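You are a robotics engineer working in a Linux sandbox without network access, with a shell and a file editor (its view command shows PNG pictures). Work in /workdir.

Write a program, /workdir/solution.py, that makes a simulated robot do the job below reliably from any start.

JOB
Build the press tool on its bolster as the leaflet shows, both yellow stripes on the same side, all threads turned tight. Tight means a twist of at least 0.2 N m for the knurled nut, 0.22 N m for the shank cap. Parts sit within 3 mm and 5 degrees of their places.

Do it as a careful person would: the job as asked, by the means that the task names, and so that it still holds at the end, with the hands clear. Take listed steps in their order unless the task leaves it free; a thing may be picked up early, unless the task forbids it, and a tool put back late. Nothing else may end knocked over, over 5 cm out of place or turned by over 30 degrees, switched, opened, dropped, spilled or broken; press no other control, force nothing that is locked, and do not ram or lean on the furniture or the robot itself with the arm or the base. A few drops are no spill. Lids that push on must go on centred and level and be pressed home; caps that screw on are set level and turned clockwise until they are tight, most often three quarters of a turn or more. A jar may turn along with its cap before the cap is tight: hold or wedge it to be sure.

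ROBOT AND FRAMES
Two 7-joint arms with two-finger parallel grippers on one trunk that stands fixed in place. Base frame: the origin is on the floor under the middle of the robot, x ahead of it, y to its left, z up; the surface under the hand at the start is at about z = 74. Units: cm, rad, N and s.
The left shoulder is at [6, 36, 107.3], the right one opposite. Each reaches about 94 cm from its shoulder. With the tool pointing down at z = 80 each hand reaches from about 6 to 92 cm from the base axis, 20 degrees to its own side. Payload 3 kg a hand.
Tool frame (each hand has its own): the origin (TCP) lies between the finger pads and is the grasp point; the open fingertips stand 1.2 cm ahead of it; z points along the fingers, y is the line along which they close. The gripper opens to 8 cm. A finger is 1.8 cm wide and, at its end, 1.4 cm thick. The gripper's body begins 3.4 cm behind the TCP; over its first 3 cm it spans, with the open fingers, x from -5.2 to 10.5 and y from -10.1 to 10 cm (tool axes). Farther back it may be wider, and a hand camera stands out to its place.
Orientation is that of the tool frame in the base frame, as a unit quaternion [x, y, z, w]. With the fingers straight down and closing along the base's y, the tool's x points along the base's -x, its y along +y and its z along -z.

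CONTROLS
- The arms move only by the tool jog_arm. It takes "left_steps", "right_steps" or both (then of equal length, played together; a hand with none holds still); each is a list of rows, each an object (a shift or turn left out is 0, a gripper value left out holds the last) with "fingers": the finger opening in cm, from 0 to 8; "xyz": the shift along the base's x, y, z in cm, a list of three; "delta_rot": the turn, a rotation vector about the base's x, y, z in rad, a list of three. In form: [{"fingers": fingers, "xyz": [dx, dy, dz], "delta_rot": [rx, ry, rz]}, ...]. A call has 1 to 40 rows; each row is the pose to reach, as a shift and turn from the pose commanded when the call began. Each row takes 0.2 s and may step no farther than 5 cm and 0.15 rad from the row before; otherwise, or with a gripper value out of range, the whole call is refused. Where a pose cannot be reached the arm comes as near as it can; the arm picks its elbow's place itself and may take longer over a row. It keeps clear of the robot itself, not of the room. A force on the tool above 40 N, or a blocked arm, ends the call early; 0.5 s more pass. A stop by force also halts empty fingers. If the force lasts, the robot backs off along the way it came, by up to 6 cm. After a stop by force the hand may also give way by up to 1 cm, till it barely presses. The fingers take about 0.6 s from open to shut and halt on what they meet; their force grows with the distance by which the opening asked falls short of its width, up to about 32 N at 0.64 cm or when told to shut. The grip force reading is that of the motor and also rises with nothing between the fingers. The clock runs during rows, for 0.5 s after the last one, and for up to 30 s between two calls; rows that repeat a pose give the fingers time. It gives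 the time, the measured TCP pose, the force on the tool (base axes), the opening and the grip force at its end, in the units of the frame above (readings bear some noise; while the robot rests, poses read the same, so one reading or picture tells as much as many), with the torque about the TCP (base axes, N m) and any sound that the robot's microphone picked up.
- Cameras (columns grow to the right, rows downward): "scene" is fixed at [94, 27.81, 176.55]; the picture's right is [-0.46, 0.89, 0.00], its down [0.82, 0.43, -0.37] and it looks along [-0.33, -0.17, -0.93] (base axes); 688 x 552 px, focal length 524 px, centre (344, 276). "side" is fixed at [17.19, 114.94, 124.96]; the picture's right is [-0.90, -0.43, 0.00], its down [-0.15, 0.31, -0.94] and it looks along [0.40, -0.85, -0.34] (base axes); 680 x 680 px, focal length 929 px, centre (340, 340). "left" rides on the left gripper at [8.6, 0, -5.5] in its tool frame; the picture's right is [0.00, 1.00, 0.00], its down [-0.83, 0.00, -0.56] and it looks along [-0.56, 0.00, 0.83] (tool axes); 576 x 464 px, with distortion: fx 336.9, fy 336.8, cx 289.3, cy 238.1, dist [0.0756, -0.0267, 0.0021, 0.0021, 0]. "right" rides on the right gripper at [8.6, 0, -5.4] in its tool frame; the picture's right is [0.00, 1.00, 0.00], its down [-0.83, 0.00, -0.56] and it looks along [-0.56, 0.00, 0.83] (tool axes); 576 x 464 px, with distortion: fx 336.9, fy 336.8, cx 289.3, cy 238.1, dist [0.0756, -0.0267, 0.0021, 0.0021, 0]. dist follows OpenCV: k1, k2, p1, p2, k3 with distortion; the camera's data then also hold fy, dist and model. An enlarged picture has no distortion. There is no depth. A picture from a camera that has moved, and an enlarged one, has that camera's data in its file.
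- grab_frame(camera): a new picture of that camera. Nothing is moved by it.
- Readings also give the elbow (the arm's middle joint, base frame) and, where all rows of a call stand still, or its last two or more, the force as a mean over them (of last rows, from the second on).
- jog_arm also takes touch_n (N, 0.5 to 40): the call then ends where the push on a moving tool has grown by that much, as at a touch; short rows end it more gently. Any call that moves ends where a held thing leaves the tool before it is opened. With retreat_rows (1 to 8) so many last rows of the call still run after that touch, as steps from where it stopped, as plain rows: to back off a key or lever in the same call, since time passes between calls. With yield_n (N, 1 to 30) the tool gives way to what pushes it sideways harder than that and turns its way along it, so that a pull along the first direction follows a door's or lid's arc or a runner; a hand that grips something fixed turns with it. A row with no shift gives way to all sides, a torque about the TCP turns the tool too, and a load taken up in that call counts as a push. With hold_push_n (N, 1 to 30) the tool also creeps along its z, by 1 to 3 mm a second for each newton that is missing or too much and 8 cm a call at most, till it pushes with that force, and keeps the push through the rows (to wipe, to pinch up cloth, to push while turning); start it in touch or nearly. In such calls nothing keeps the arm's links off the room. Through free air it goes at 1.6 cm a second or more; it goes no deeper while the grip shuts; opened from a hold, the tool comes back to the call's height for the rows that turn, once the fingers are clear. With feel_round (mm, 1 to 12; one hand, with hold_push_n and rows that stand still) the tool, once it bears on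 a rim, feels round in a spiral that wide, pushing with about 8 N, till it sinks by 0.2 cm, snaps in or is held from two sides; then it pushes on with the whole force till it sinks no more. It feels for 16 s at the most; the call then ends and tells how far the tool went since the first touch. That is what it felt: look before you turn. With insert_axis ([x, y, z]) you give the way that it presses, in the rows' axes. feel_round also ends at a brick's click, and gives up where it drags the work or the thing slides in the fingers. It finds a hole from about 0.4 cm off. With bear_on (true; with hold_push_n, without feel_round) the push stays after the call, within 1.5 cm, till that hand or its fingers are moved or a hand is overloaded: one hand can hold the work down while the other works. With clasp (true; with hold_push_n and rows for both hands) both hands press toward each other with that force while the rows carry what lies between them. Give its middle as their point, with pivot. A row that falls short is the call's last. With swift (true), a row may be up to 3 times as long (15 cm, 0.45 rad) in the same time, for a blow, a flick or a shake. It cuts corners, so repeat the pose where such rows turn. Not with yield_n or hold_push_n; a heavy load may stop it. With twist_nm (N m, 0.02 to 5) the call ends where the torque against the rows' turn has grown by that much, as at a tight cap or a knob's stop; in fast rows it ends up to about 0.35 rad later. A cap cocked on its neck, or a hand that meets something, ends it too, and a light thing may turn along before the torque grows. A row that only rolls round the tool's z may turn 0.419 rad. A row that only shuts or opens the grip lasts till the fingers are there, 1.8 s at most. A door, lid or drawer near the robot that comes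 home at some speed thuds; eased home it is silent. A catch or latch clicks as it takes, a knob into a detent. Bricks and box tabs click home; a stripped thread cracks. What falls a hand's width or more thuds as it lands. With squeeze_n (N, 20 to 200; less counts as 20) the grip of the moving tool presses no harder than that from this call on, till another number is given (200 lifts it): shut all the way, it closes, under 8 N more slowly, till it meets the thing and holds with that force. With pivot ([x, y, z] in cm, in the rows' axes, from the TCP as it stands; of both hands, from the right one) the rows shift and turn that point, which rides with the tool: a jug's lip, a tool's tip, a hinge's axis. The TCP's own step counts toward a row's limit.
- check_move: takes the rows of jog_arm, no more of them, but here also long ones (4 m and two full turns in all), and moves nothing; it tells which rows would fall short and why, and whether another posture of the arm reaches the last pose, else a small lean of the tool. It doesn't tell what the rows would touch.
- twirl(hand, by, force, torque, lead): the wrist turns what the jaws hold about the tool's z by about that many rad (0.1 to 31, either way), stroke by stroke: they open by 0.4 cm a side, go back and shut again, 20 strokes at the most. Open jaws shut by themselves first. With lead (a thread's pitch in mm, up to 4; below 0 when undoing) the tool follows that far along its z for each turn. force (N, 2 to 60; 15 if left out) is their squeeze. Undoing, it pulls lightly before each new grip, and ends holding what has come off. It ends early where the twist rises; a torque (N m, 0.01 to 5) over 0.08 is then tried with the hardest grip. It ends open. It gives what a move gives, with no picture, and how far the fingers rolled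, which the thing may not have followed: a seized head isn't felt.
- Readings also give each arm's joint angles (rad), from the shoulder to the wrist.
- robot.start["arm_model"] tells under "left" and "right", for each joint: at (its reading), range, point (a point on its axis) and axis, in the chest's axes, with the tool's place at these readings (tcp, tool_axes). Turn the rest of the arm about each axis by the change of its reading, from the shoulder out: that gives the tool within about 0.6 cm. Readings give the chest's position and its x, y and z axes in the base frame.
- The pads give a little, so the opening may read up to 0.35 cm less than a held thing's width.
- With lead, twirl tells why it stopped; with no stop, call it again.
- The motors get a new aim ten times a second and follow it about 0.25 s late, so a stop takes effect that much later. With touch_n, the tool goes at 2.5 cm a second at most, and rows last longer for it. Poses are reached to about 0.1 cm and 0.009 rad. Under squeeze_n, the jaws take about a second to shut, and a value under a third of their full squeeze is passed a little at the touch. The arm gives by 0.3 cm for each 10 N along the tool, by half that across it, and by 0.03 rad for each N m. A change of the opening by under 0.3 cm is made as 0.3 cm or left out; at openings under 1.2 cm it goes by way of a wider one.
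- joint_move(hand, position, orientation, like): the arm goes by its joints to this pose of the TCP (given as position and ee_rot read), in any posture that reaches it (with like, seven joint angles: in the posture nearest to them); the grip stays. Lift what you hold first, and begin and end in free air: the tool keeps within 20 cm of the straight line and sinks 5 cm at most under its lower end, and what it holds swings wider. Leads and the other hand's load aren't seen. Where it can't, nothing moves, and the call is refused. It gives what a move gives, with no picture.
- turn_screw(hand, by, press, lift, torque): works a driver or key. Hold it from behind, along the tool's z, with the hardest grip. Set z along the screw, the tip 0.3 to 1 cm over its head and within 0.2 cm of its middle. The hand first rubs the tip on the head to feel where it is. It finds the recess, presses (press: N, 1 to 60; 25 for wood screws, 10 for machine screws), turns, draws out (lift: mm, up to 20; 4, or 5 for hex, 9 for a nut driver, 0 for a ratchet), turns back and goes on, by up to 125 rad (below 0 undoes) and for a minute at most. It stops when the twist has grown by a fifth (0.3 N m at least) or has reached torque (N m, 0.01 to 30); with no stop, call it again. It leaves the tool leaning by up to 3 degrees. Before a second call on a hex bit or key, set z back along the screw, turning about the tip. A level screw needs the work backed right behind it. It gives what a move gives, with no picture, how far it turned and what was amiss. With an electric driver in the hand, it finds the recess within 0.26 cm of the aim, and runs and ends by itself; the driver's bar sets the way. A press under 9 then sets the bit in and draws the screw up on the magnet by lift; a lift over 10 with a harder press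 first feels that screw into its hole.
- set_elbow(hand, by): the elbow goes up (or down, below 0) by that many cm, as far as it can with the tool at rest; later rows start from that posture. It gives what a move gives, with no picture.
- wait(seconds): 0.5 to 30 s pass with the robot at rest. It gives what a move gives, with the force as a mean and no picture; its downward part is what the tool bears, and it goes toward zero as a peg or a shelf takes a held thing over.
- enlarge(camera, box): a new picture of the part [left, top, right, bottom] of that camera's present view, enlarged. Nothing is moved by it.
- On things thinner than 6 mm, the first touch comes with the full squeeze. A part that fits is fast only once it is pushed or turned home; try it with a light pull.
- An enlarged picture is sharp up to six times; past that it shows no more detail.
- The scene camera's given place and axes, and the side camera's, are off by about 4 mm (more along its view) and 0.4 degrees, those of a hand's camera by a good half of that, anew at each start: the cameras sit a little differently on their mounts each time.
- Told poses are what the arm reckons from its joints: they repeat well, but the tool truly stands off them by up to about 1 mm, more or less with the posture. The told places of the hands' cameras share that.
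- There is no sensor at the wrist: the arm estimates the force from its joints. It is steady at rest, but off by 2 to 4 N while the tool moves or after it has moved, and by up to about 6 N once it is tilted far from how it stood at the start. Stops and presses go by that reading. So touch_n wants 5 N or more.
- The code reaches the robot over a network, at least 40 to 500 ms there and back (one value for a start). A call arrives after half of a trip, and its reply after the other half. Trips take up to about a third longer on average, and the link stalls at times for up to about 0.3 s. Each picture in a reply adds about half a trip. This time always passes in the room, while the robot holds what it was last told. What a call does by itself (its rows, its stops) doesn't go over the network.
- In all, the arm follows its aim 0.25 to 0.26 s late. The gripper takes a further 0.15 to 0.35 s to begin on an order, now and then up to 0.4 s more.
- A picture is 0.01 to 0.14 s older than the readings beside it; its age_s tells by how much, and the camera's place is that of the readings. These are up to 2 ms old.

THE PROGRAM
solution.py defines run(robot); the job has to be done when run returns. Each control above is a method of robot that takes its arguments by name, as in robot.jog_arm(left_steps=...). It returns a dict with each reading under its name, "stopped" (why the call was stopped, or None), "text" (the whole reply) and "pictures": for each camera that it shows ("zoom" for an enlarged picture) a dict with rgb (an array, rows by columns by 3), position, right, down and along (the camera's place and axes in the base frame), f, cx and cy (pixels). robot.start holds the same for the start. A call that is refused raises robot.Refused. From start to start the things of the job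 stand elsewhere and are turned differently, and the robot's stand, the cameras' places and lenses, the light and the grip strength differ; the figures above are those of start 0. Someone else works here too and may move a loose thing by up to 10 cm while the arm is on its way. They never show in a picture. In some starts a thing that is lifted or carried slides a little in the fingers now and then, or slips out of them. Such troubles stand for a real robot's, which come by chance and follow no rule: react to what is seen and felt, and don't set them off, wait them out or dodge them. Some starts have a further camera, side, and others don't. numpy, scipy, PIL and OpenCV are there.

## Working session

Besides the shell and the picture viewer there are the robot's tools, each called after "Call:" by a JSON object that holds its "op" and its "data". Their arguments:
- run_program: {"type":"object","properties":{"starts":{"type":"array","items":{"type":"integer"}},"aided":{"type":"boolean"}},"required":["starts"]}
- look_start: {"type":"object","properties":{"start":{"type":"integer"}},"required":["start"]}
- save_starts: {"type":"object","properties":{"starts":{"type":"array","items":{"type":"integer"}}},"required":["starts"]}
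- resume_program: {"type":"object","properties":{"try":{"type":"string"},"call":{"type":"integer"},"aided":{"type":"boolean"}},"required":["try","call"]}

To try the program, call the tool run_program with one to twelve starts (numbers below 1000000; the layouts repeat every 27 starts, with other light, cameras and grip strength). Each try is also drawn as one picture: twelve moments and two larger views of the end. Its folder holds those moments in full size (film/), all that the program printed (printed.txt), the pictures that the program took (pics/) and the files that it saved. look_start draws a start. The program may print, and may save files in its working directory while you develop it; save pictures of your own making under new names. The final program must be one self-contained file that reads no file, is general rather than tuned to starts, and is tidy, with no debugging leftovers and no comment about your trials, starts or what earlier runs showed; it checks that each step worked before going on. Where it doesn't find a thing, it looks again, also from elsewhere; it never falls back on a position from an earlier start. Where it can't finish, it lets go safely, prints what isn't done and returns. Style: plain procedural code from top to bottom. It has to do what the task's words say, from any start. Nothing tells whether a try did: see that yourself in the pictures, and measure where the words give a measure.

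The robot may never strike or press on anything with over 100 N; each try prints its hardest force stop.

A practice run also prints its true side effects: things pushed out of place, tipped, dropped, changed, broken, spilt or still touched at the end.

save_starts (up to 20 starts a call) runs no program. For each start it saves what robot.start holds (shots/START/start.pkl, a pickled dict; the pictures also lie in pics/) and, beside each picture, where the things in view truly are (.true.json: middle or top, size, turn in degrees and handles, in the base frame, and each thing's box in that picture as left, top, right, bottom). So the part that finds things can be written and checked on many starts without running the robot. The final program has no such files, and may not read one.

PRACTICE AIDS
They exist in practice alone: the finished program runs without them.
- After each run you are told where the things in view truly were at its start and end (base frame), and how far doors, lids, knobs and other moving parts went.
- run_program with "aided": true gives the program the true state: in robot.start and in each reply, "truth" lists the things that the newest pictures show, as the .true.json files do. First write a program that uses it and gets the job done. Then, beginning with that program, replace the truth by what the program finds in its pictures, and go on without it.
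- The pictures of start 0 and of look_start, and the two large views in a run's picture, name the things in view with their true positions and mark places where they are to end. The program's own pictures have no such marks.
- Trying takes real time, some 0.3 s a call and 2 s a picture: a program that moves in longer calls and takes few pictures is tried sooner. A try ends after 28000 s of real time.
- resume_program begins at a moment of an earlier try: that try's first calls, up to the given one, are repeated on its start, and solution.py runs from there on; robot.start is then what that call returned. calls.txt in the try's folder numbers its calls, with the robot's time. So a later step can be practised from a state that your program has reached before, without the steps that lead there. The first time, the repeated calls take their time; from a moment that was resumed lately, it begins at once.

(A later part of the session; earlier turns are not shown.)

Call:
{"op": "run_program", "data": {"starts": [20,21,22,23,24,25,26,163,168,169,171,176]}}

```text
start 20: the program ran to its end; ended at 1079 s after 732 calls; force stops 0; side effects: none; picture: runs/050_start20/film.png
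truly, at the start (base frame, cm): die set bolster middle [68.0, 16.0, 77.5], turned -137.0 degrees; guide pillar middle [79.6, 49.4, 80.5], turned -92.0 degrees; dowel pin middle [79.4, 40.7, 77.1], turned -92.0 degrees; strip guide middle [49.8, 36.3, 74.4], turned -24.0 degrees; urethane spring middle [60.6, -7.2, 76.5], turned 42.0 degrees; guide pillar middle [79.5, 44.9, 80.5], turned -92.0 degrees; dowel pin middle [79.3, 37.1, 77.1], turned -92.0 degrees; strip guide middle [55.3, 46.5, 74.4], turned 94.0 degrees; urethane spring middle [66.3, -8.1, 76.5], turned -26.0 degrees; die plate middle [58.7, 32.9, 74.7], turned -91.0 degrees; stripper plate middle [50.2, 19.4, 74.5], turned 13.0 degrees; punch plate middle [74.9, -7.9, 75.4], turned -83.0 degrees; small die button middle [48.0, 28.2, 74.7], turned -25.0 degrees; thin punch middle [79.2, 33.5, 78.7], turned -92.0 degrees; large die button middle [88.7, 43.6, 74.7], turned -69.0 degrees; thick punch middle [79.1, 29.5, 78.7], turned -92.0 degrees
truly, at the end (base frame, cm): die set bolster middle [68.0, 16.0, 77.5], turned -137.0 degrees; guide pillar middle [63.1, 11.4, 80.5], turned -123.0 degrees; dowel pin middle [68.9, 19.0, 77.1], turned -66.0 degrees; strip guide middle [70.0, 17.9, 78.2], turned -137.0 degrees; urethane spring middle [63.1, 11.3, 80.3], turned 54.0 degrees; guide pillar middle [73.0, 20.6, 80.5], turned -97.0 degrees; dowel pin middle [65.0, 15.3, 77.1], turned 155.0 degrees; strip guide middle [66.0, 14.1, 78.2], turned -137.0 degrees; urethane spring middle [73.1, 20.6, 80.3], turned -5.0 degrees; die plate middle [68.0, 16.0, 77.1], turned -137.0 degrees; stripper plate middle [68.0, 16.0, 79.1], turned -137.0 degrees; punch plate middle [68.0, 16.0, 84.2], turned -138.0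 degrees; small die button middle [67.2, 16.9, 77.1], turned -102.0 degrees; thin punch middle [67.3, 16.9, 82.7], turned -102.0 degrees; large die button middle [68.6, 15.4, 77.1], turned 134.0 degrees; thick punch middle [68.6, 15.3, 82.7], turned -98.0 degrees
The press tool is built.

start 21: the program ran to its end; ended at 1606 s after 1072 calls; force stops 0; side effects: none; picture: runs/050_start21/film.png
truly, at the start (base frame, cm): die set bolster middle [75.7, 14.5, 77.5], turned -76.0 degrees; guide pillar middle [74.5, 49.2, 80.5], turned -79.0 degrees; dowel pin middle [76.1, 40.5, 77.1], turned -79.0 degrees; strip guide middle [60.2, 44.7, 74.4], turned -145.0 degrees; urethane spring middle [63.9, -1.5, 76.5], turned -176.0 degrees; guide pillar middle [75.3, 44.8, 80.5], turned -79.0 degrees; dowel pin middle [76.7, 37.0, 77.1], turned -79.0 degrees; strip guide middle [88.5, 38.0, 74.4], turned 49.0 degrees; urethane spring middle [53.4, -19.0, 76.5], turned 61.0 degrees; die plate middle [57.2, 25.6, 74.7], turned -97.0 degrees; stripper plate middle [53.7, 11.7, 74.5], turned 8.0 degrees; punch plate middle [74.1, -11.2, 75.4], turned -70.0 degrees; small die button middle [62.8, 12.9, 74.7], turned -139.0 degrees; thin punch middle [77.4, 33.5, 78.7], turned -79.0 degrees; large die button middle [85.5, 47.7, 74.7], turned 3.0 degrees; thick punch middle [78.1, 29.5, 78.7], turned -79.0 degrees
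truly, at the end (base frame, cm): die set bolster middle [75.7, 14.5, 77.5], turned -76.0 degrees; guide pillar middle [77.3, 7.8, 80.5], turned -114.0 degrees; dowel pin middle [73.5, 16.7, 77.1], turned 60.0 degrees; strip guide middle [75.1, 17.1, 78.2], turned -76.0 degrees; urethane spring middle [74.1, 21.1, 80.3], turned -153.0 degrees; guide pillar middle [74.1, 21.1, 80.5], turned -92.0 degrees; dowel pin middle [74.8, 11.5, 77.1], turned -27.0 degrees; strip guide middle [76.4, 11.9, 78.2], turned -76.0 degrees; urethane spring middle [77.4, 7.8, 80.3], turned 10.0 degrees; die plate middle [75.7, 14.4, 77.1], turned -76.0 degrees; stripper plate middle [75.7, 14.4, 79.1], turned -76.0 degrees; punch plate middle [75.7, 14.4, 84.2], turned -77.0 degrees; small die button middle [74.5, 14.1, 77.1], turned -165.0 degrees; thin punch middle [74.6, 14.2, 82.7], turned -18.0 degrees; large die button middle [76.6, 14.6, 77.1], turned 77.0 degrees; thick punch middle [76.6, 14.6, 82.7], turned -97.0 degrees
Trouble at the nut: stopped in row 4 (left hand): the held thing left the tool; the commanded pose is now the measured one
Trouble at the nut: no nut is to be seen
Trouble at the nut: no nut is to be seen
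Trouble at the nut: no nut is to be seen
Trouble at the nut: the nut is not where it was
Trouble at the spring: stopped in row 4 (left hand): the held thing left the tool; the commanded pose is now the measured one
The press tool is built.

start 22: the program ran to its end; ended at 1197 s after 816 calls; force stops 0; side effects: none; picture: runs/050_start22/film.png
truly, at the start (base frame, cm): die set bolster middle [71.4, -3.8, 77.5], turned 99.0 degrees; guide pillar middle [76.8, 32.2, 80.5], turned -92.0 degrees; dowel pin middle [76.5, 23.4, 77.1], turned -92.0 degrees; strip guide middle [59.8, 20.0, 74.4], turned -101.0 degrees; urethane spring middle [50.7, -41.6, 76.5], turned -23.0 degrees; guide pillar middle [76.6, 27.7, 80.5], turned -92.0 degrees; dowel pin middle [76.4, 19.8, 77.1], turned -92.0 degrees; strip guide middle [56.9, -0.9, 74.4], turned -147.0 degrees; urethane spring middle [49.6, -8.8, 76.5], turned -39.0 degrees; die plate middle [56.1, 9.7, 74.7], turned 7.0 degrees; stripper plate middle [60.3, -24.8, 74.5], turned -124.0 degrees; punch plate middle [76.5, -33.5, 75.4], turned 180.0 degrees; small die button middle [59.2, -17.3, 74.7], turned 93.0 degrees; thin punch middle [76.3, 16.2, 78.7], turned -92.0 degrees; large die button middle [55.6, 25.3, 74.7], turned 26.0 degrees; thick punch middle [76.2, 12.2, 78.7], turned -92.0 degrees
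truly, at the end (base frame, cm): die set bolster middle [71.4, -3.9, 77.5], turned 99.0 degrees; guide pillar middle [70.4, 2.8, 80.5], turned -112.0 degrees; dowel pin middle [73.4, -6.3, 77.1], turned 141.0 degrees; strip guide middle [71.8, -6.6, 78.2], turned 99.0 degrees; urethane spring middle [72.4, -10.7, 80.3], turned 6.0 degrees; guide pillar middle [72.4, -10.6, 80.5], turned -79.0 degrees; dowel pin middle [72.6, -1.0, 77.1], turned -32.0 degrees; strip guide middle [71.0, -1.2, 78.2], turned 99.0 degrees; urethane spring middle [70.4, 2.9, 80.3], turned 66.0 degrees; die plate middle [71.4, -3.9, 77.1], turned 99.0 degrees; stripper plate middle [71.4, -3.9, 79.1], turned 99.0 degrees; punch plate middle [71.4, -3.9, 84.2], turned 98.0 degrees; small die button middle [72.6, -3.7, 77.1], turned 132.0 degrees; thin punch middle [72.6, -3.7, 82.7], turned -26.0 degrees; large die button middle [70.5, -4.0, 77.1], turned 5.0 degrees; thick punch middle [70.5, -4.0, 82.7], turned -109.0 degrees
Trouble at the spring: stopped in row 3 (left hand): the held thing left the tool; the commanded pose is now the measured one
The press tool is built.

start 23: the program ran to its end; ended at 1311 s after 773 calls; force stops 1, the hardest at 40 N; side effects: none; picture: runs/050_start23/film.png
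truly, at the start (base frame, cm): die set bolster middle [75.9, 5.2, 77.5], turned -93.0 degrees; guide pillar middle [71.6, 38.6, 80.5], turned -90.0 degrees; dowel pin middle [71.6, 29.8, 77.1], turned -90.0 degrees; strip guide middle [90.6, 43.8, 74.4], turned -118.0 degrees; urethane spring middle [63.8, -5.9, 76.5], turned -125.0 degrees; guide pillar middle [71.6, 34.1, 80.5], turned -90.0 degrees; dowel pin middle [71.6, 26.2, 77.1], turned -90.0 degrees; strip guide middle [57.9, 14.9, 74.4], turned 123.0 degrees; urethane spring middle [73.3, -7.9, 76.5], turned 66.0 degrees; die plate middle [61.5, 4.2, 74.7], turned 51.0 degrees; stripper plate middle [57.4, -13.1, 74.5], turned 166.0 degrees; punch plate middle [81.3, -29.6, 75.4], turned 94.0 degrees; small die button middle [54.6, 20.9, 74.7], turned -160.0 degrees; thin punch middle [71.6, 22.6, 78.7], turned -90.0 degrees; large die button middle [50.9, 12.0, 74.7], turned -37.0 degrees; thick punch middle [71.6, 18.6, 78.7], turned -90.0 degrees
truly, at the end (base frame, cm): die set bolster middle [76.0, 5.2, 77.5], turned -93.0 degrees; guide pillar middle [76.4, 11.9, 80.5], turned -111.0 degrees; dowel pin middle [74.5, 7.9, 77.1], turned 25.0 degrees; strip guide middle [75.8, 2.4, 78.2], turned -93.0 degrees; urethane spring middle [76.4, 11.9, 80.3], turned -98.0 degrees; guide pillar middle [75.6, -1.6, 80.5], turned -113.0 degrees; dowel pin middle [74.2, 2.5, 77.1], turned -44.0 degrees; strip guide middle [76.1, 7.8, 78.2], turned -93.0 degrees; urethane spring middle [75.6, -1.7, 80.3], turned 103.0 degrees; die plate middle [76.0, 5.2, 77.1], turned -93.0 degrees; stripper plate middle [75.9, 5.1, 79.1], turned -93.0 degrees; punch plate middle [76.0, 5.1, 84.2], turned -94.0 degrees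; small die button middle [74.7, 5.2, 77.1], turned 168.0 degrees; thin punch middle [74.8, 5.2, 82.7], turned -33.0 degrees; large die button middle [76.9, 5.1, 77.1], turned -60.0 degrees; thick punch middle [76.9, 5.0, 82.7], turned -103.0 degrees
Trouble at the spring: the spring is not where it was
The press tool is built.

start 24: the program ran to its end; ended at 964 s after 642 calls; force stops 0; side effects: none; picture: runs/050_start24/film.png
truly, at the start (base frame, cm): die set bolster middle [63.9, 3.2, 77.5], turned -177.0 degrees; guide pillar middle [77.9, 50.8, 80.5], turned -94.0 degrees; dowel pin middle [77.3, 42.1, 77.1], turned -94.0 degrees; strip guide middle [63.1, 28.1, 74.4], turned -56.0 degrees; urethane spring middle [64.9, -18.6, 76.5], turned 43.0 degrees; guide pillar middle [77.6, 46.4, 80.5], turned -94.0 degrees; dowel pin middle [77.0, 38.5, 77.1], turned -94.0 degrees; strip guide middle [71.1, 62.9, 74.4], turned -169.0 degrees; urethane spring middle [49.5, 0.9, 76.5], turned -126.0 degrees; die plate middle [54.2, 47.5, 74.7], turned -172.0 degrees; stripper plate middle [73.2, -16.7, 74.5], turned 158.0 degrees; punch plate middle [80.8, 0.6, 75.4], turned 84.0 degrees; small die button middle [70.4, 53.8, 74.7], turned -155.0 degrees; thin punch middle [76.8, 34.9, 78.7], turned -94.0 degrees; large die button middle [61.0, 13.5, 74.7], turned 51.0 degrees; thick punch middle [76.5, 30.9, 78.7], turned -94.0 degrees
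truly, at the end (base frame, cm): die set bolster middle [64.0, 3.2, 77.5], turned -177.0 degrees; guide pillar middle [57.2, 2.9, 80.5], turned -136.0 degrees; dowel pin middle [61.2, 4.7, 77.1], turned -67.0 degrees; strip guide middle [66.6, 3.4, 78.2], turned -177.0 degrees; urethane spring middle [70.8, 3.6, 80.3], turned 56.0 degrees; guide pillar middle [70.7, 3.6, 80.5], turned -107.0 degrees; dowel pin middle [66.6, 5.0, 77.1], turned 134.0 degrees; strip guide middle [61.3, 3.1, 78.2], turned -177.0 degrees; urethane spring middle [57.1, 2.9, 80.3], turned -113.0 degrees; die plate middle [64.0, 3.2, 77.1], turned -177.0 degrees; stripper plate middle [64.0, 3.2, 79.1], turned -176.0 degrees; punch plate middle [80.8, 0.6, 75.4], turned 84.0 degrees; small die button middle [63.9, 4.4, 77.1], turned -123.0 degrees; thin punch middle [76.7, 34.9, 78.7], turned -94.0 degrees; large die button middle [64.0, 2.3, 77.1], turned 125.0 degrees; thick punch middle [76.5, 30.9, 78.7], turned -94.0 degrees
Trouble at the punch plate: no hand can get at the punch plate
Trouble at the punch plate: no hand can get at the punch plate
Trouble at the punch plate: no hand can get at the punch plate
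Trouble at the punch plate: no hand can get at the punch plate
Trouble at the punch plate: no hand can get at the punch plate
Not built in: punch plate, thick punch, thin punch, cap

start 25: the program ran to its end; ended at 1312 s after 751 calls; force stops 0; side effects: none; picture: runs/050_start25/film.png
truly, at the start (base frame, cm): die set bolster middle [70.7, -0.7, 77.5], turned -96.0 degrees; guide pillar middle [75.6, 35.9, 80.5], turned -80.0 degrees; dowel pin middle [77.1, 27.2, 77.1], turned -80.0 degrees; strip guide middle [51.2, 26.0, 74.4], turned -23.0 degrees; urethane spring middle [56.2, -25.7, 76.5], turned -66.0 degrees; guide pillar middle [76.4, 31.4, 80.5], turned -80.0 degrees; dowel pin middle [77.7, 23.6, 77.1], turned -80.0 degrees; strip guide middle [60.4, 28.1, 74.4], turned -157.0 degrees; urethane spring middle [60.6, -2.4, 76.5], turned -128.0 degrees; die plate middle [59.3, 45.9, 74.7], turned 155.0 degrees; stripper plate middle [56.3, 4.7, 74.5], turned -6.0 degrees; punch plate middle [80.4, -29.2, 75.4], turned -177.0 degrees; small die button middle [54.3, 11.6, 74.7], turned -20.0 degrees; thin punch middle [78.3, 20.1, 78.7], turned -80.0 degrees; large die button middle [85.8, 18.3, 74.7], turned 59.0 degrees; thick punch middle [79.0, 16.2, 78.7], turned -80.0 degrees
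truly, at the end (base frame, cm): die set bolster middle [70.8, -0.7, 77.5], turned -96.0 degrees; guide pillar middle [69.9, -7.4, 80.5], turned -105.0 degrees; dowel pin middle [69.5, 2.2, 77.1], turned -34.0 degrees; strip guide middle [71.1, 1.9, 78.2], turned -97.0 degrees; urethane spring middle [69.9, -7.5, 80.3], turned -53.0 degrees; guide pillar middle [71.6, 6.1, 80.5], turned -98.0 degrees; dowel pin middle [68.9, -3.2, 77.1], turned 14.0 degrees; strip guide middle [70.5, -3.4, 78.2], turned -96.0 degrees; urethane spring middle [71.6, 6.1, 80.3], turned -115.0 degrees; die plate middle [70.7, -0.7, 77.1], turned -96.0 degrees; stripper plate middle [70.7, -0.7, 79.1], turned -96.0 degrees; punch plate middle [70.7, -0.7, 84.2], turned -98.0 degrees; small die button middle [69.5, -0.6, 77.1], turned -26.0 degrees; thin punch middle [69.5, -0.6, 82.7], turned -21.0 degrees; large die button middle [71.6, -0.8, 77.1], turned -78.0 degrees; thick punch middle [71.6, -0.8, 82.7], turned -98.0 degrees
The press tool is built.

start 26: the program ran to its end; ended at 1164 s after 684 calls; force stops 0; side effects: none; picture: runs/050_start26/film.png
truly, at the start (base frame, cm): die set bolster middle [69.4, 6.0, 77.5], turned -1.0 degrees; guide pillar middle [82.9, 45.4, 80.5], turned -87.0 degrees; dowel pin middle [83.3, 36.6, 77.1], turned -87.0 degrees; strip guide middle [58.7, 38.5, 74.4], turned 172.0 degrees; urethane spring middle [56.4, -13.7, 76.5], turned 78.0 degrees; guide pillar middle [83.1, 40.9, 80.5], turned -87.0 degrees; dowel pin middle [83.5, 33.0, 77.1], turned -87.0 degrees; strip guide middle [69.6, 39.8, 74.4], turned -82.0 degrees; urethane spring middle [59.3, -20.7, 76.5], turned -114.0 degrees; die plate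 middle [66.9, 19.7, 74.7], turned 157.0 degrees; stripper plate middle [74.6, -7.9, 74.5], turned 91.0 degrees; punch plate middle [86.7, -8.2, 75.4], turned -98.0 degrees; small die button middle [62.8, 29.7, 74.7], turned 2.0 degrees; thin punch middle [83.7, 29.4, 78.7], turned -87.0 degrees; large die button middle [57.8, 27.9, 74.7], turned -137.0 degrees; thick punch middle [83.9, 25.4, 78.7], turned -87.0 degrees
truly, at the end (base frame, cm): die set bolster middle [69.3, 6.0, 77.5], turned -1.0 degrees; guide pillar middle [76.1, 5.9, 80.5], turned -120.0 degrees; dowel pin middle [66.6, 4.4, 77.1], turned -111.0 degrees; strip guide middle [72.0, 5.9, 78.2], turned -1.0 degrees; urethane spring middle [62.5, 6.1, 80.3], turned 97.0 degrees; guide pillar middle [62.5, 6.1, 80.5], turned -121.0 degrees; dowel pin middle [72.0, 4.3, 77.1], turned -131.0 degrees; strip guide middle [66.6, 6.0, 78.2], turned -1.0 degrees; urethane spring middle [76.1, 5.9, 80.3], turned -94.0 degrees; die plate middle [69.3, 6.0, 77.1], turned -1.0 degrees; stripper plate middle [69.3, 6.0, 79.1], turned 0.0 degrees; punch plate middle [86.7, -8.2, 75.4], turned -98.0 degrees; small die button middle [69.3, 4.8, 77.1], turned 51.0 degrees; thin punch middle [83.7, 29.4, 78.7], turned -87.0 degrees; large die button middle [69.3, 6.9, 77.1], turned -82.0 degrees; thick punch middle [83.9, 25.4, 78.7], turned -87.0 degrees
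Trouble at the large button: the large button is not where it was
Trouble at the punch plate: no hand can get at the punch plate
Trouble at the punch plate: no hand can get at the punch plate
Trouble at the punch plate: no hand can get at the punch plate
Trouble at the punch plate: no hand can get at the punch plate
Trouble at the punch plate: no hand can get at the punch plate
Not built in: punch plate, thick punch, thin punch, cap

start 163: the program ran to its end; ended at 1203 s after 792 calls; force stops 0; side effects: none; picture: runs/050_start163/film.png
truly, at the start (base frame, cm): die set bolster middle [71.2, -4.8, 77.5], turned -93.0 degrees; guide pillar middle [79.0, 30.5, 80.5], turned -90.0 degrees; dowel pin middle [79.0, 21.7, 77.1], turned -90.0 degrees; strip guide middle [83.9, 2.7, 74.4], turned 159.0 degrees; urethane spring middle [60.7, 5.0, 76.5], turned 127.0 degrees; guide pillar middle [79.0, 26.0, 80.5], turned -90.0 degrees; dowel pin middle [79.0, 18.1, 77.1], turned -90.0 degrees; strip guide middle [85.5, 17.8, 74.4], turned 161.0 degrees; urethane spring middle [82.2, -20.8, 76.5], turned -43.0 degrees; die plate middle [64.3, 15.6, 74.7], turned -36.0 degrees; stripper plate middle [52.2, -20.3, 74.5], turned -142.0 degrees; punch plate middle [77.7, -36.2, 75.4], turned 107.0 degrees; small die button middle [55.4, -7.8, 74.7], turned 88.0 degrees; thin punch middle [79.0, 14.5, 78.7], turned -90.0 degrees; large die button middle [68.2, 24.1, 74.7], turned -66.0 degrees; thick punch middle [79.0, 10.5, 78.7], turned -90.0 degrees
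truly, at the end (base frame, cm): die set bolster middle [71.2, -4.9, 77.5], turned -93.0 degrees; guide pillar middle [71.6, 1.9, 80.5], turned -109.0 degrees; dowel pin middle [69.7, -2.1, 77.1], turned -31.0 degrees; strip guide middle [71.3, -2.2, 78.2], turned -94.0 degrees; urethane spring middle [71.7, 1.9, 80.3], turned 124.0 degrees; guide pillar middle [70.7, -11.7, 80.5], turned -80.0 degrees; dowel pin middle [69.4, -7.5, 77.1], turned 16.0 degrees; strip guide middle [71.0, -7.6, 78.2], turned -93.0 degrees; urethane spring middle [70.7, -11.7, 80.3], turned -36.0 degrees; die plate middle [71.1, -4.9, 77.1], turned -93.0 degrees; stripper plate middle [71.2, -4.9, 79.1], turned -93.0 degrees; punch plate middle [71.2, -4.9, 84.2], turned -95.0 degrees; small die button middle [69.9, -4.8, 77.1], turned 84.0 degrees; thin punch middle [70.0, -4.8, 82.7], turned -38.0 degrees; large die button middle [72.0, -5.0, 77.1], turned -109.0 degrees; thick punch middle [72.0, -5.0, 82.7], turned -107.0 degrees
Trouble at the pillar: stopped in row 6 (left hand): the held thing left the tool; the commanded pose is now the measured one
The press tool is built.

start 168: the program ran to its end; ended at 1356 s after 713 calls; force stops 0; side effects: none; picture: runs/050_start168/film.png
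truly, at the start (base frame, cm): die set bolster middle [67.9, 19.0, 77.5], turned -91.0 degrees; guide pillar middle [80.6, 41.0, 80.5], turned -87.0 degrees; dowel pin middle [81.0, 32.2, 77.1], turned -87.0 degrees; strip guide middle [83.0, 47.5, 74.4], turned 167.0 degrees; urethane spring middle [80.3, 13.8, 76.5], turned 82.0 degrees; guide pillar middle [80.8, 36.5, 80.5], turned -87.0 degrees; dowel pin middle [81.2, 28.6, 77.1], turned -87.0 degrees; strip guide middle [69.5, 58.3, 74.4], turned 25.0 degrees; urethane spring middle [67.8, -24.5, 76.5], turned 59.0 degrees; die plate middle [55.0, 34.5, 74.7], turned -178.0 degrees; stripper plate middle [63.7, -11.7, 74.5], turned -45.0 degrees; punch plate middle [77.2, -6.4, 75.4], turned 122.0 degrees; small die button middle [58.8, 18.4, 74.7], turned 65.0 degrees; thin punch middle [81.4, 25.0, 78.7], turned -87.0 degrees; large die button middle [52.0, 20.0, 74.7], turned 88.0 degrees; thick punch middle [81.6, 21.0, 78.7], turned -87.0 degrees
truly, at the end (base frame, cm): die set bolster middle [67.9, 18.9, 77.5], turned -91.0 degrees; guide pillar middle [67.8, 12.1, 80.5], turned -120.0 degrees; dowel pin middle [66.4, 21.7, 77.1], turned -29.0 degrees; strip guide middle [67.9, 16.2, 78.2], turned -90.0 degrees; urethane spring middle [68.1, 25.8, 80.3], turned 89.0 degrees; guide pillar middle [68.1, 25.7, 80.5], turned -93.0 degrees; dowel pin middle [66.3, 16.3, 77.1], turned -41.0 degrees; strip guide middle [68.0, 21.7, 78.2], turned -91.0 degrees; urethane spring middle [67.8, 12.1, 80.3], turned 79.0 degrees; die plate middle [67.9, 18.9, 77.1], turned -91.0 degrees; stripper plate middle [68.0, 18.9, 79.1], turned -90.0 degrees; punch plate middle [67.9, 18.9, 84.2], turned -92.0 degrees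; small die button middle [66.8, 18.9, 77.1], turned 13.0 degrees; thin punch middle [66.7, 19.0, 82.7], turned -32.0 degrees; large die button middle [68.9, 18.9, 77.1], turned 57.0 degrees; thick punch middle [68.8, 18.9, 82.7], turned -100.0 degrees
Trouble at the thick punch: stopped in row 6 (left hand): the held thing left the tool; the commanded pose is now the measured one
The press tool is built.

start 169: the program ran to its end; ended at 1070 s after 734 calls; force stops 0; side effects: none; picture: runs/050_start169/film.png
truly, at the start (base frame, cm): die set bolster middle [63.2, 25.4, 77.5], turned 14.0 degrees; guide pillar middle [80.5, 41.3, 80.5], turned -88.0 degrees; dowel pin middle [80.7, 32.5, 77.1], turned -88.0 degrees; strip guide middle [73.1, 38.5, 74.4], turned -164.0 degrees; urethane spring middle [49.7, 0.9, 76.5], turned 20.0 degrees; guide pillar middle [80.6, 36.8, 80.5], turned -88.0 degrees; dowel pin middle [80.8, 28.9, 77.1], turned -88.0 degrees; strip guide middle [54.2, 40.4, 74.4], turned 21.0 degrees; urethane spring middle [71.6, -10.2, 76.5], turned -112.0 degrees; die plate middle [79.2, 51.0, 74.7], turned 131.0 degrees; stripper plate middle [64.7, -38.8, 74.5], turned 57.0 degrees; punch plate middle [68.2, 7.5, 75.4], turned -151.0 degrees; small die button middle [80.5, 11.8, 74.7], turned 103.0 degrees; thin punch middle [80.9, 25.3, 78.7], turned -88.0 degrees; large die button middle [67.9, 45.2, 74.7], turned 153.0 degrees; thick punch middle [81.0, 21.3, 78.7], turned -88.0 degrees
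truly, at the end (base frame, cm): die set bolster middle [63.2, 25.4, 77.5], turned 14.0 degrees; guide pillar middle [56.6, 23.8, 80.5], turned -95.0 degrees; dowel pin middle [66.2, 24.5, 77.1], turned -124.0 degrees; strip guide middle [65.8, 26.1, 78.2], turned 13.0 degrees; urethane spring middle [56.6, 23.8, 80.3], turned 43.0 degrees; guide pillar middle [69.8, 27.0, 80.5], turned -95.0 degrees; dowel pin middle [60.9, 23.2, 77.1], turned -35.0 degrees; strip guide middle [60.6, 24.7, 78.2], turned 14.0 degrees; urethane spring middle [69.8, 27.0, 80.3], turned -128.0 degrees; die plate middle [63.2, 25.4, 77.1], turned 14.0 degrees; stripper plate middle [63.2, 25.3, 79.1], turned 14.0 degrees; punch plate middle [63.2, 25.4, 84.2], turned 13.0 degrees; small die button middle [63.4, 24.2, 77.1], turned 177.0 degrees; thin punch middle [63.4, 24.3, 82.7], turned -109.0 degrees; large die button middle [63.0, 26.2, 77.1], turned -153.0 degrees; thick punch middle [63.0, 26.2, 82.7], turned -88.0 degrees
The press tool is built.

start 171: the program ran to its end; ended at 1150 s after 756 calls; force stops 1, the hardest at 40 N; side effects: none; picture: runs/050_start171/film.png
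truly, at the start (base frame, cm): die set bolster middle [67.7, 10.1, 77.5], turned 54.0 degrees; guide pillar middle [78.2, 50.7, 80.5], turned -100.0 degrees; dowel pin middle [76.7, 42.0, 77.1], turned -100.0 degrees; strip guide middle [64.3, 33.3, 74.4], turned -98.0 degrees; urethane spring middle [67.6, -36.3, 76.5], turned -10.0 degrees; guide pillar middle [77.4, 46.2, 80.5], turned -100.0 degrees; dowel pin middle [76.1, 38.4, 77.1], turned -100.0 degrees; strip guide middle [64.4, 52.5, 74.4], turned 5.0 degrees; urethane spring middle [68.2, -15.8, 76.5], turned 104.0 degrees; die plate middle [56.8, 45.7, 74.7], turned 30.0 degrees; stripper plate middle [50.5, 12.1, 74.5], turned 117.0 degrees; punch plate middle [84.3, -21.5, 75.4], turned 68.0 degrees; small die button middle [63.9, 38.4, 74.7], turned 152.0 degrees; thin punch middle [75.5, 34.9, 78.7], turned -100.0 degrees; large die button middle [55.4, 20.2, 74.7], turned 48.0 degrees; thick punch middle [74.9, 30.9, 78.7], turned -100.0 degrees
truly, at the end (base frame, cm): die set bolster middle [67.6, 10.2, 77.5], turned 54.0 degrees; guide pillar middle [71.7, 15.6, 80.5], turned -137.0 degrees; dowel pin middle [67.3, 7.1, 77.1], turned -65.0 degrees; strip guide middle [69.2, 12.4, 78.2], turned 54.0 degrees; urethane spring middle [71.7, 15.6, 80.3], turned 4.0 degrees; guide pillar middle [63.5, 4.7, 80.5], turned -126.0 degrees; dowel pin middle [70.5, 11.4, 77.1], turned 165.0 degrees; strip guide middle [66.0, 8.0, 78.2], turned 54.0 degrees; urethane spring middle [63.5, 4.7, 80.3], turned 127.0 degrees; die plate middle [67.6, 10.2, 77.1], turned 54.0 degrees; stripper plate middle [67.6, 10.2, 79.1], turned 54.0 degrees; punch plate middle [67.6, 10.2, 84.2], turned 53.0 degrees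; small die button middle [68.5, 9.5, 77.1], turned 65.0 degrees; thin punch middle [68.5, 9.4, 82.7], turned -92.0 degrees; large die button middle [66.9, 10.7, 77.1], turned 13.0 degrees; thick punch middle [66.9, 10.7, 82.7], turned -117.0 degrees
Trouble at the punch plate: the punch plate is not where it was
The press tool is built.

start 176: the program ran to its end; ended at 1357 s after 751 calls; force stops 0; side effects: none; picture: runs/050_start176/film.png
truly, at the start (base frame, cm): die set bolster middle [75.2, 6.9, 77.5], turned 56.0 degrees; guide pillar middle [85.0, 41.8, 80.5], turned -91.0 degrees; dowel pin middle [84.9, 33.0, 77.1], turned -91.0 degrees; strip guide middle [56.1, 10.1, 74.4], turned -85.0 degrees; urethane spring middle [58.1, -15.6, 76.5], turned -104.0 degrees; guide pillar middle [84.9, 37.3, 80.5], turned -91.0 degrees; dowel pin middle [84.8, 29.4, 77.1], turned -91.0 degrees; strip guide middle [74.6, 39.4, 74.4], turned 3.0 degrees; urethane spring middle [83.1, -17.2, 76.5], turned -115.0 degrees; die plate middle [71.7, 25.5, 74.7], turned -71.0 degrees; stripper plate middle [74.4, -9.1, 74.5], turned -180.0 degrees; punch plate middle [92.4, -25.4, 75.4], turned -174.0 degrees; small die button middle [55.2, 25.6, 74.7], turned 40.0 degrees; thin punch middle [84.8, 25.8, 78.7], turned -91.0 degrees; large die button middle [54.5, 21.2, 74.7], turned -63.0 degrees; thick punch middle [84.8, 21.8, 78.7], turned -91.0 degrees
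truly, at the end (base frame, cm): die set bolster middle [75.2, 6.9, 77.5], turned 56.0 degrees; guide pillar middle [79.1, 12.5, 80.5], turned -116.0 degrees; dowel pin middle [78.1, 8.3, 77.1], turned -11.0 degrees; strip guide middle [73.7, 4.7, 78.2], turned 56.0 degrees; urethane spring middle [71.3, 1.3, 80.3], turned -90.0 degrees; guide pillar middle [71.4, 1.3, 80.5], turned -124.0 degrees; dowel pin middle [75.0, 3.8, 77.1], turned -55.0 degrees; strip guide middle [76.7, 9.2, 78.2], turned 56.0 degrees; urethane spring middle [79.1, 12.5, 80.3], turned -40.0 degrees; die plate middle [75.2, 6.9, 77.1], turned 56.0 degrees; stripper plate middle [75.3, 6.9, 79.1], turned 56.0 degrees; punch plate middle [75.3, 6.9, 84.2], turned 54.0 degrees; small die button middle [76.2, 6.3, 77.1], turned -24.0 degrees; thin punch middle [76.2, 6.2, 82.7], turned -86.0 degrees; large die button middle [74.5, 7.4, 77.1], turned -127.0 degrees; thick punch middle [74.5, 7.5, 82.7], turned -102.0 degrees
The press tool is built.
```

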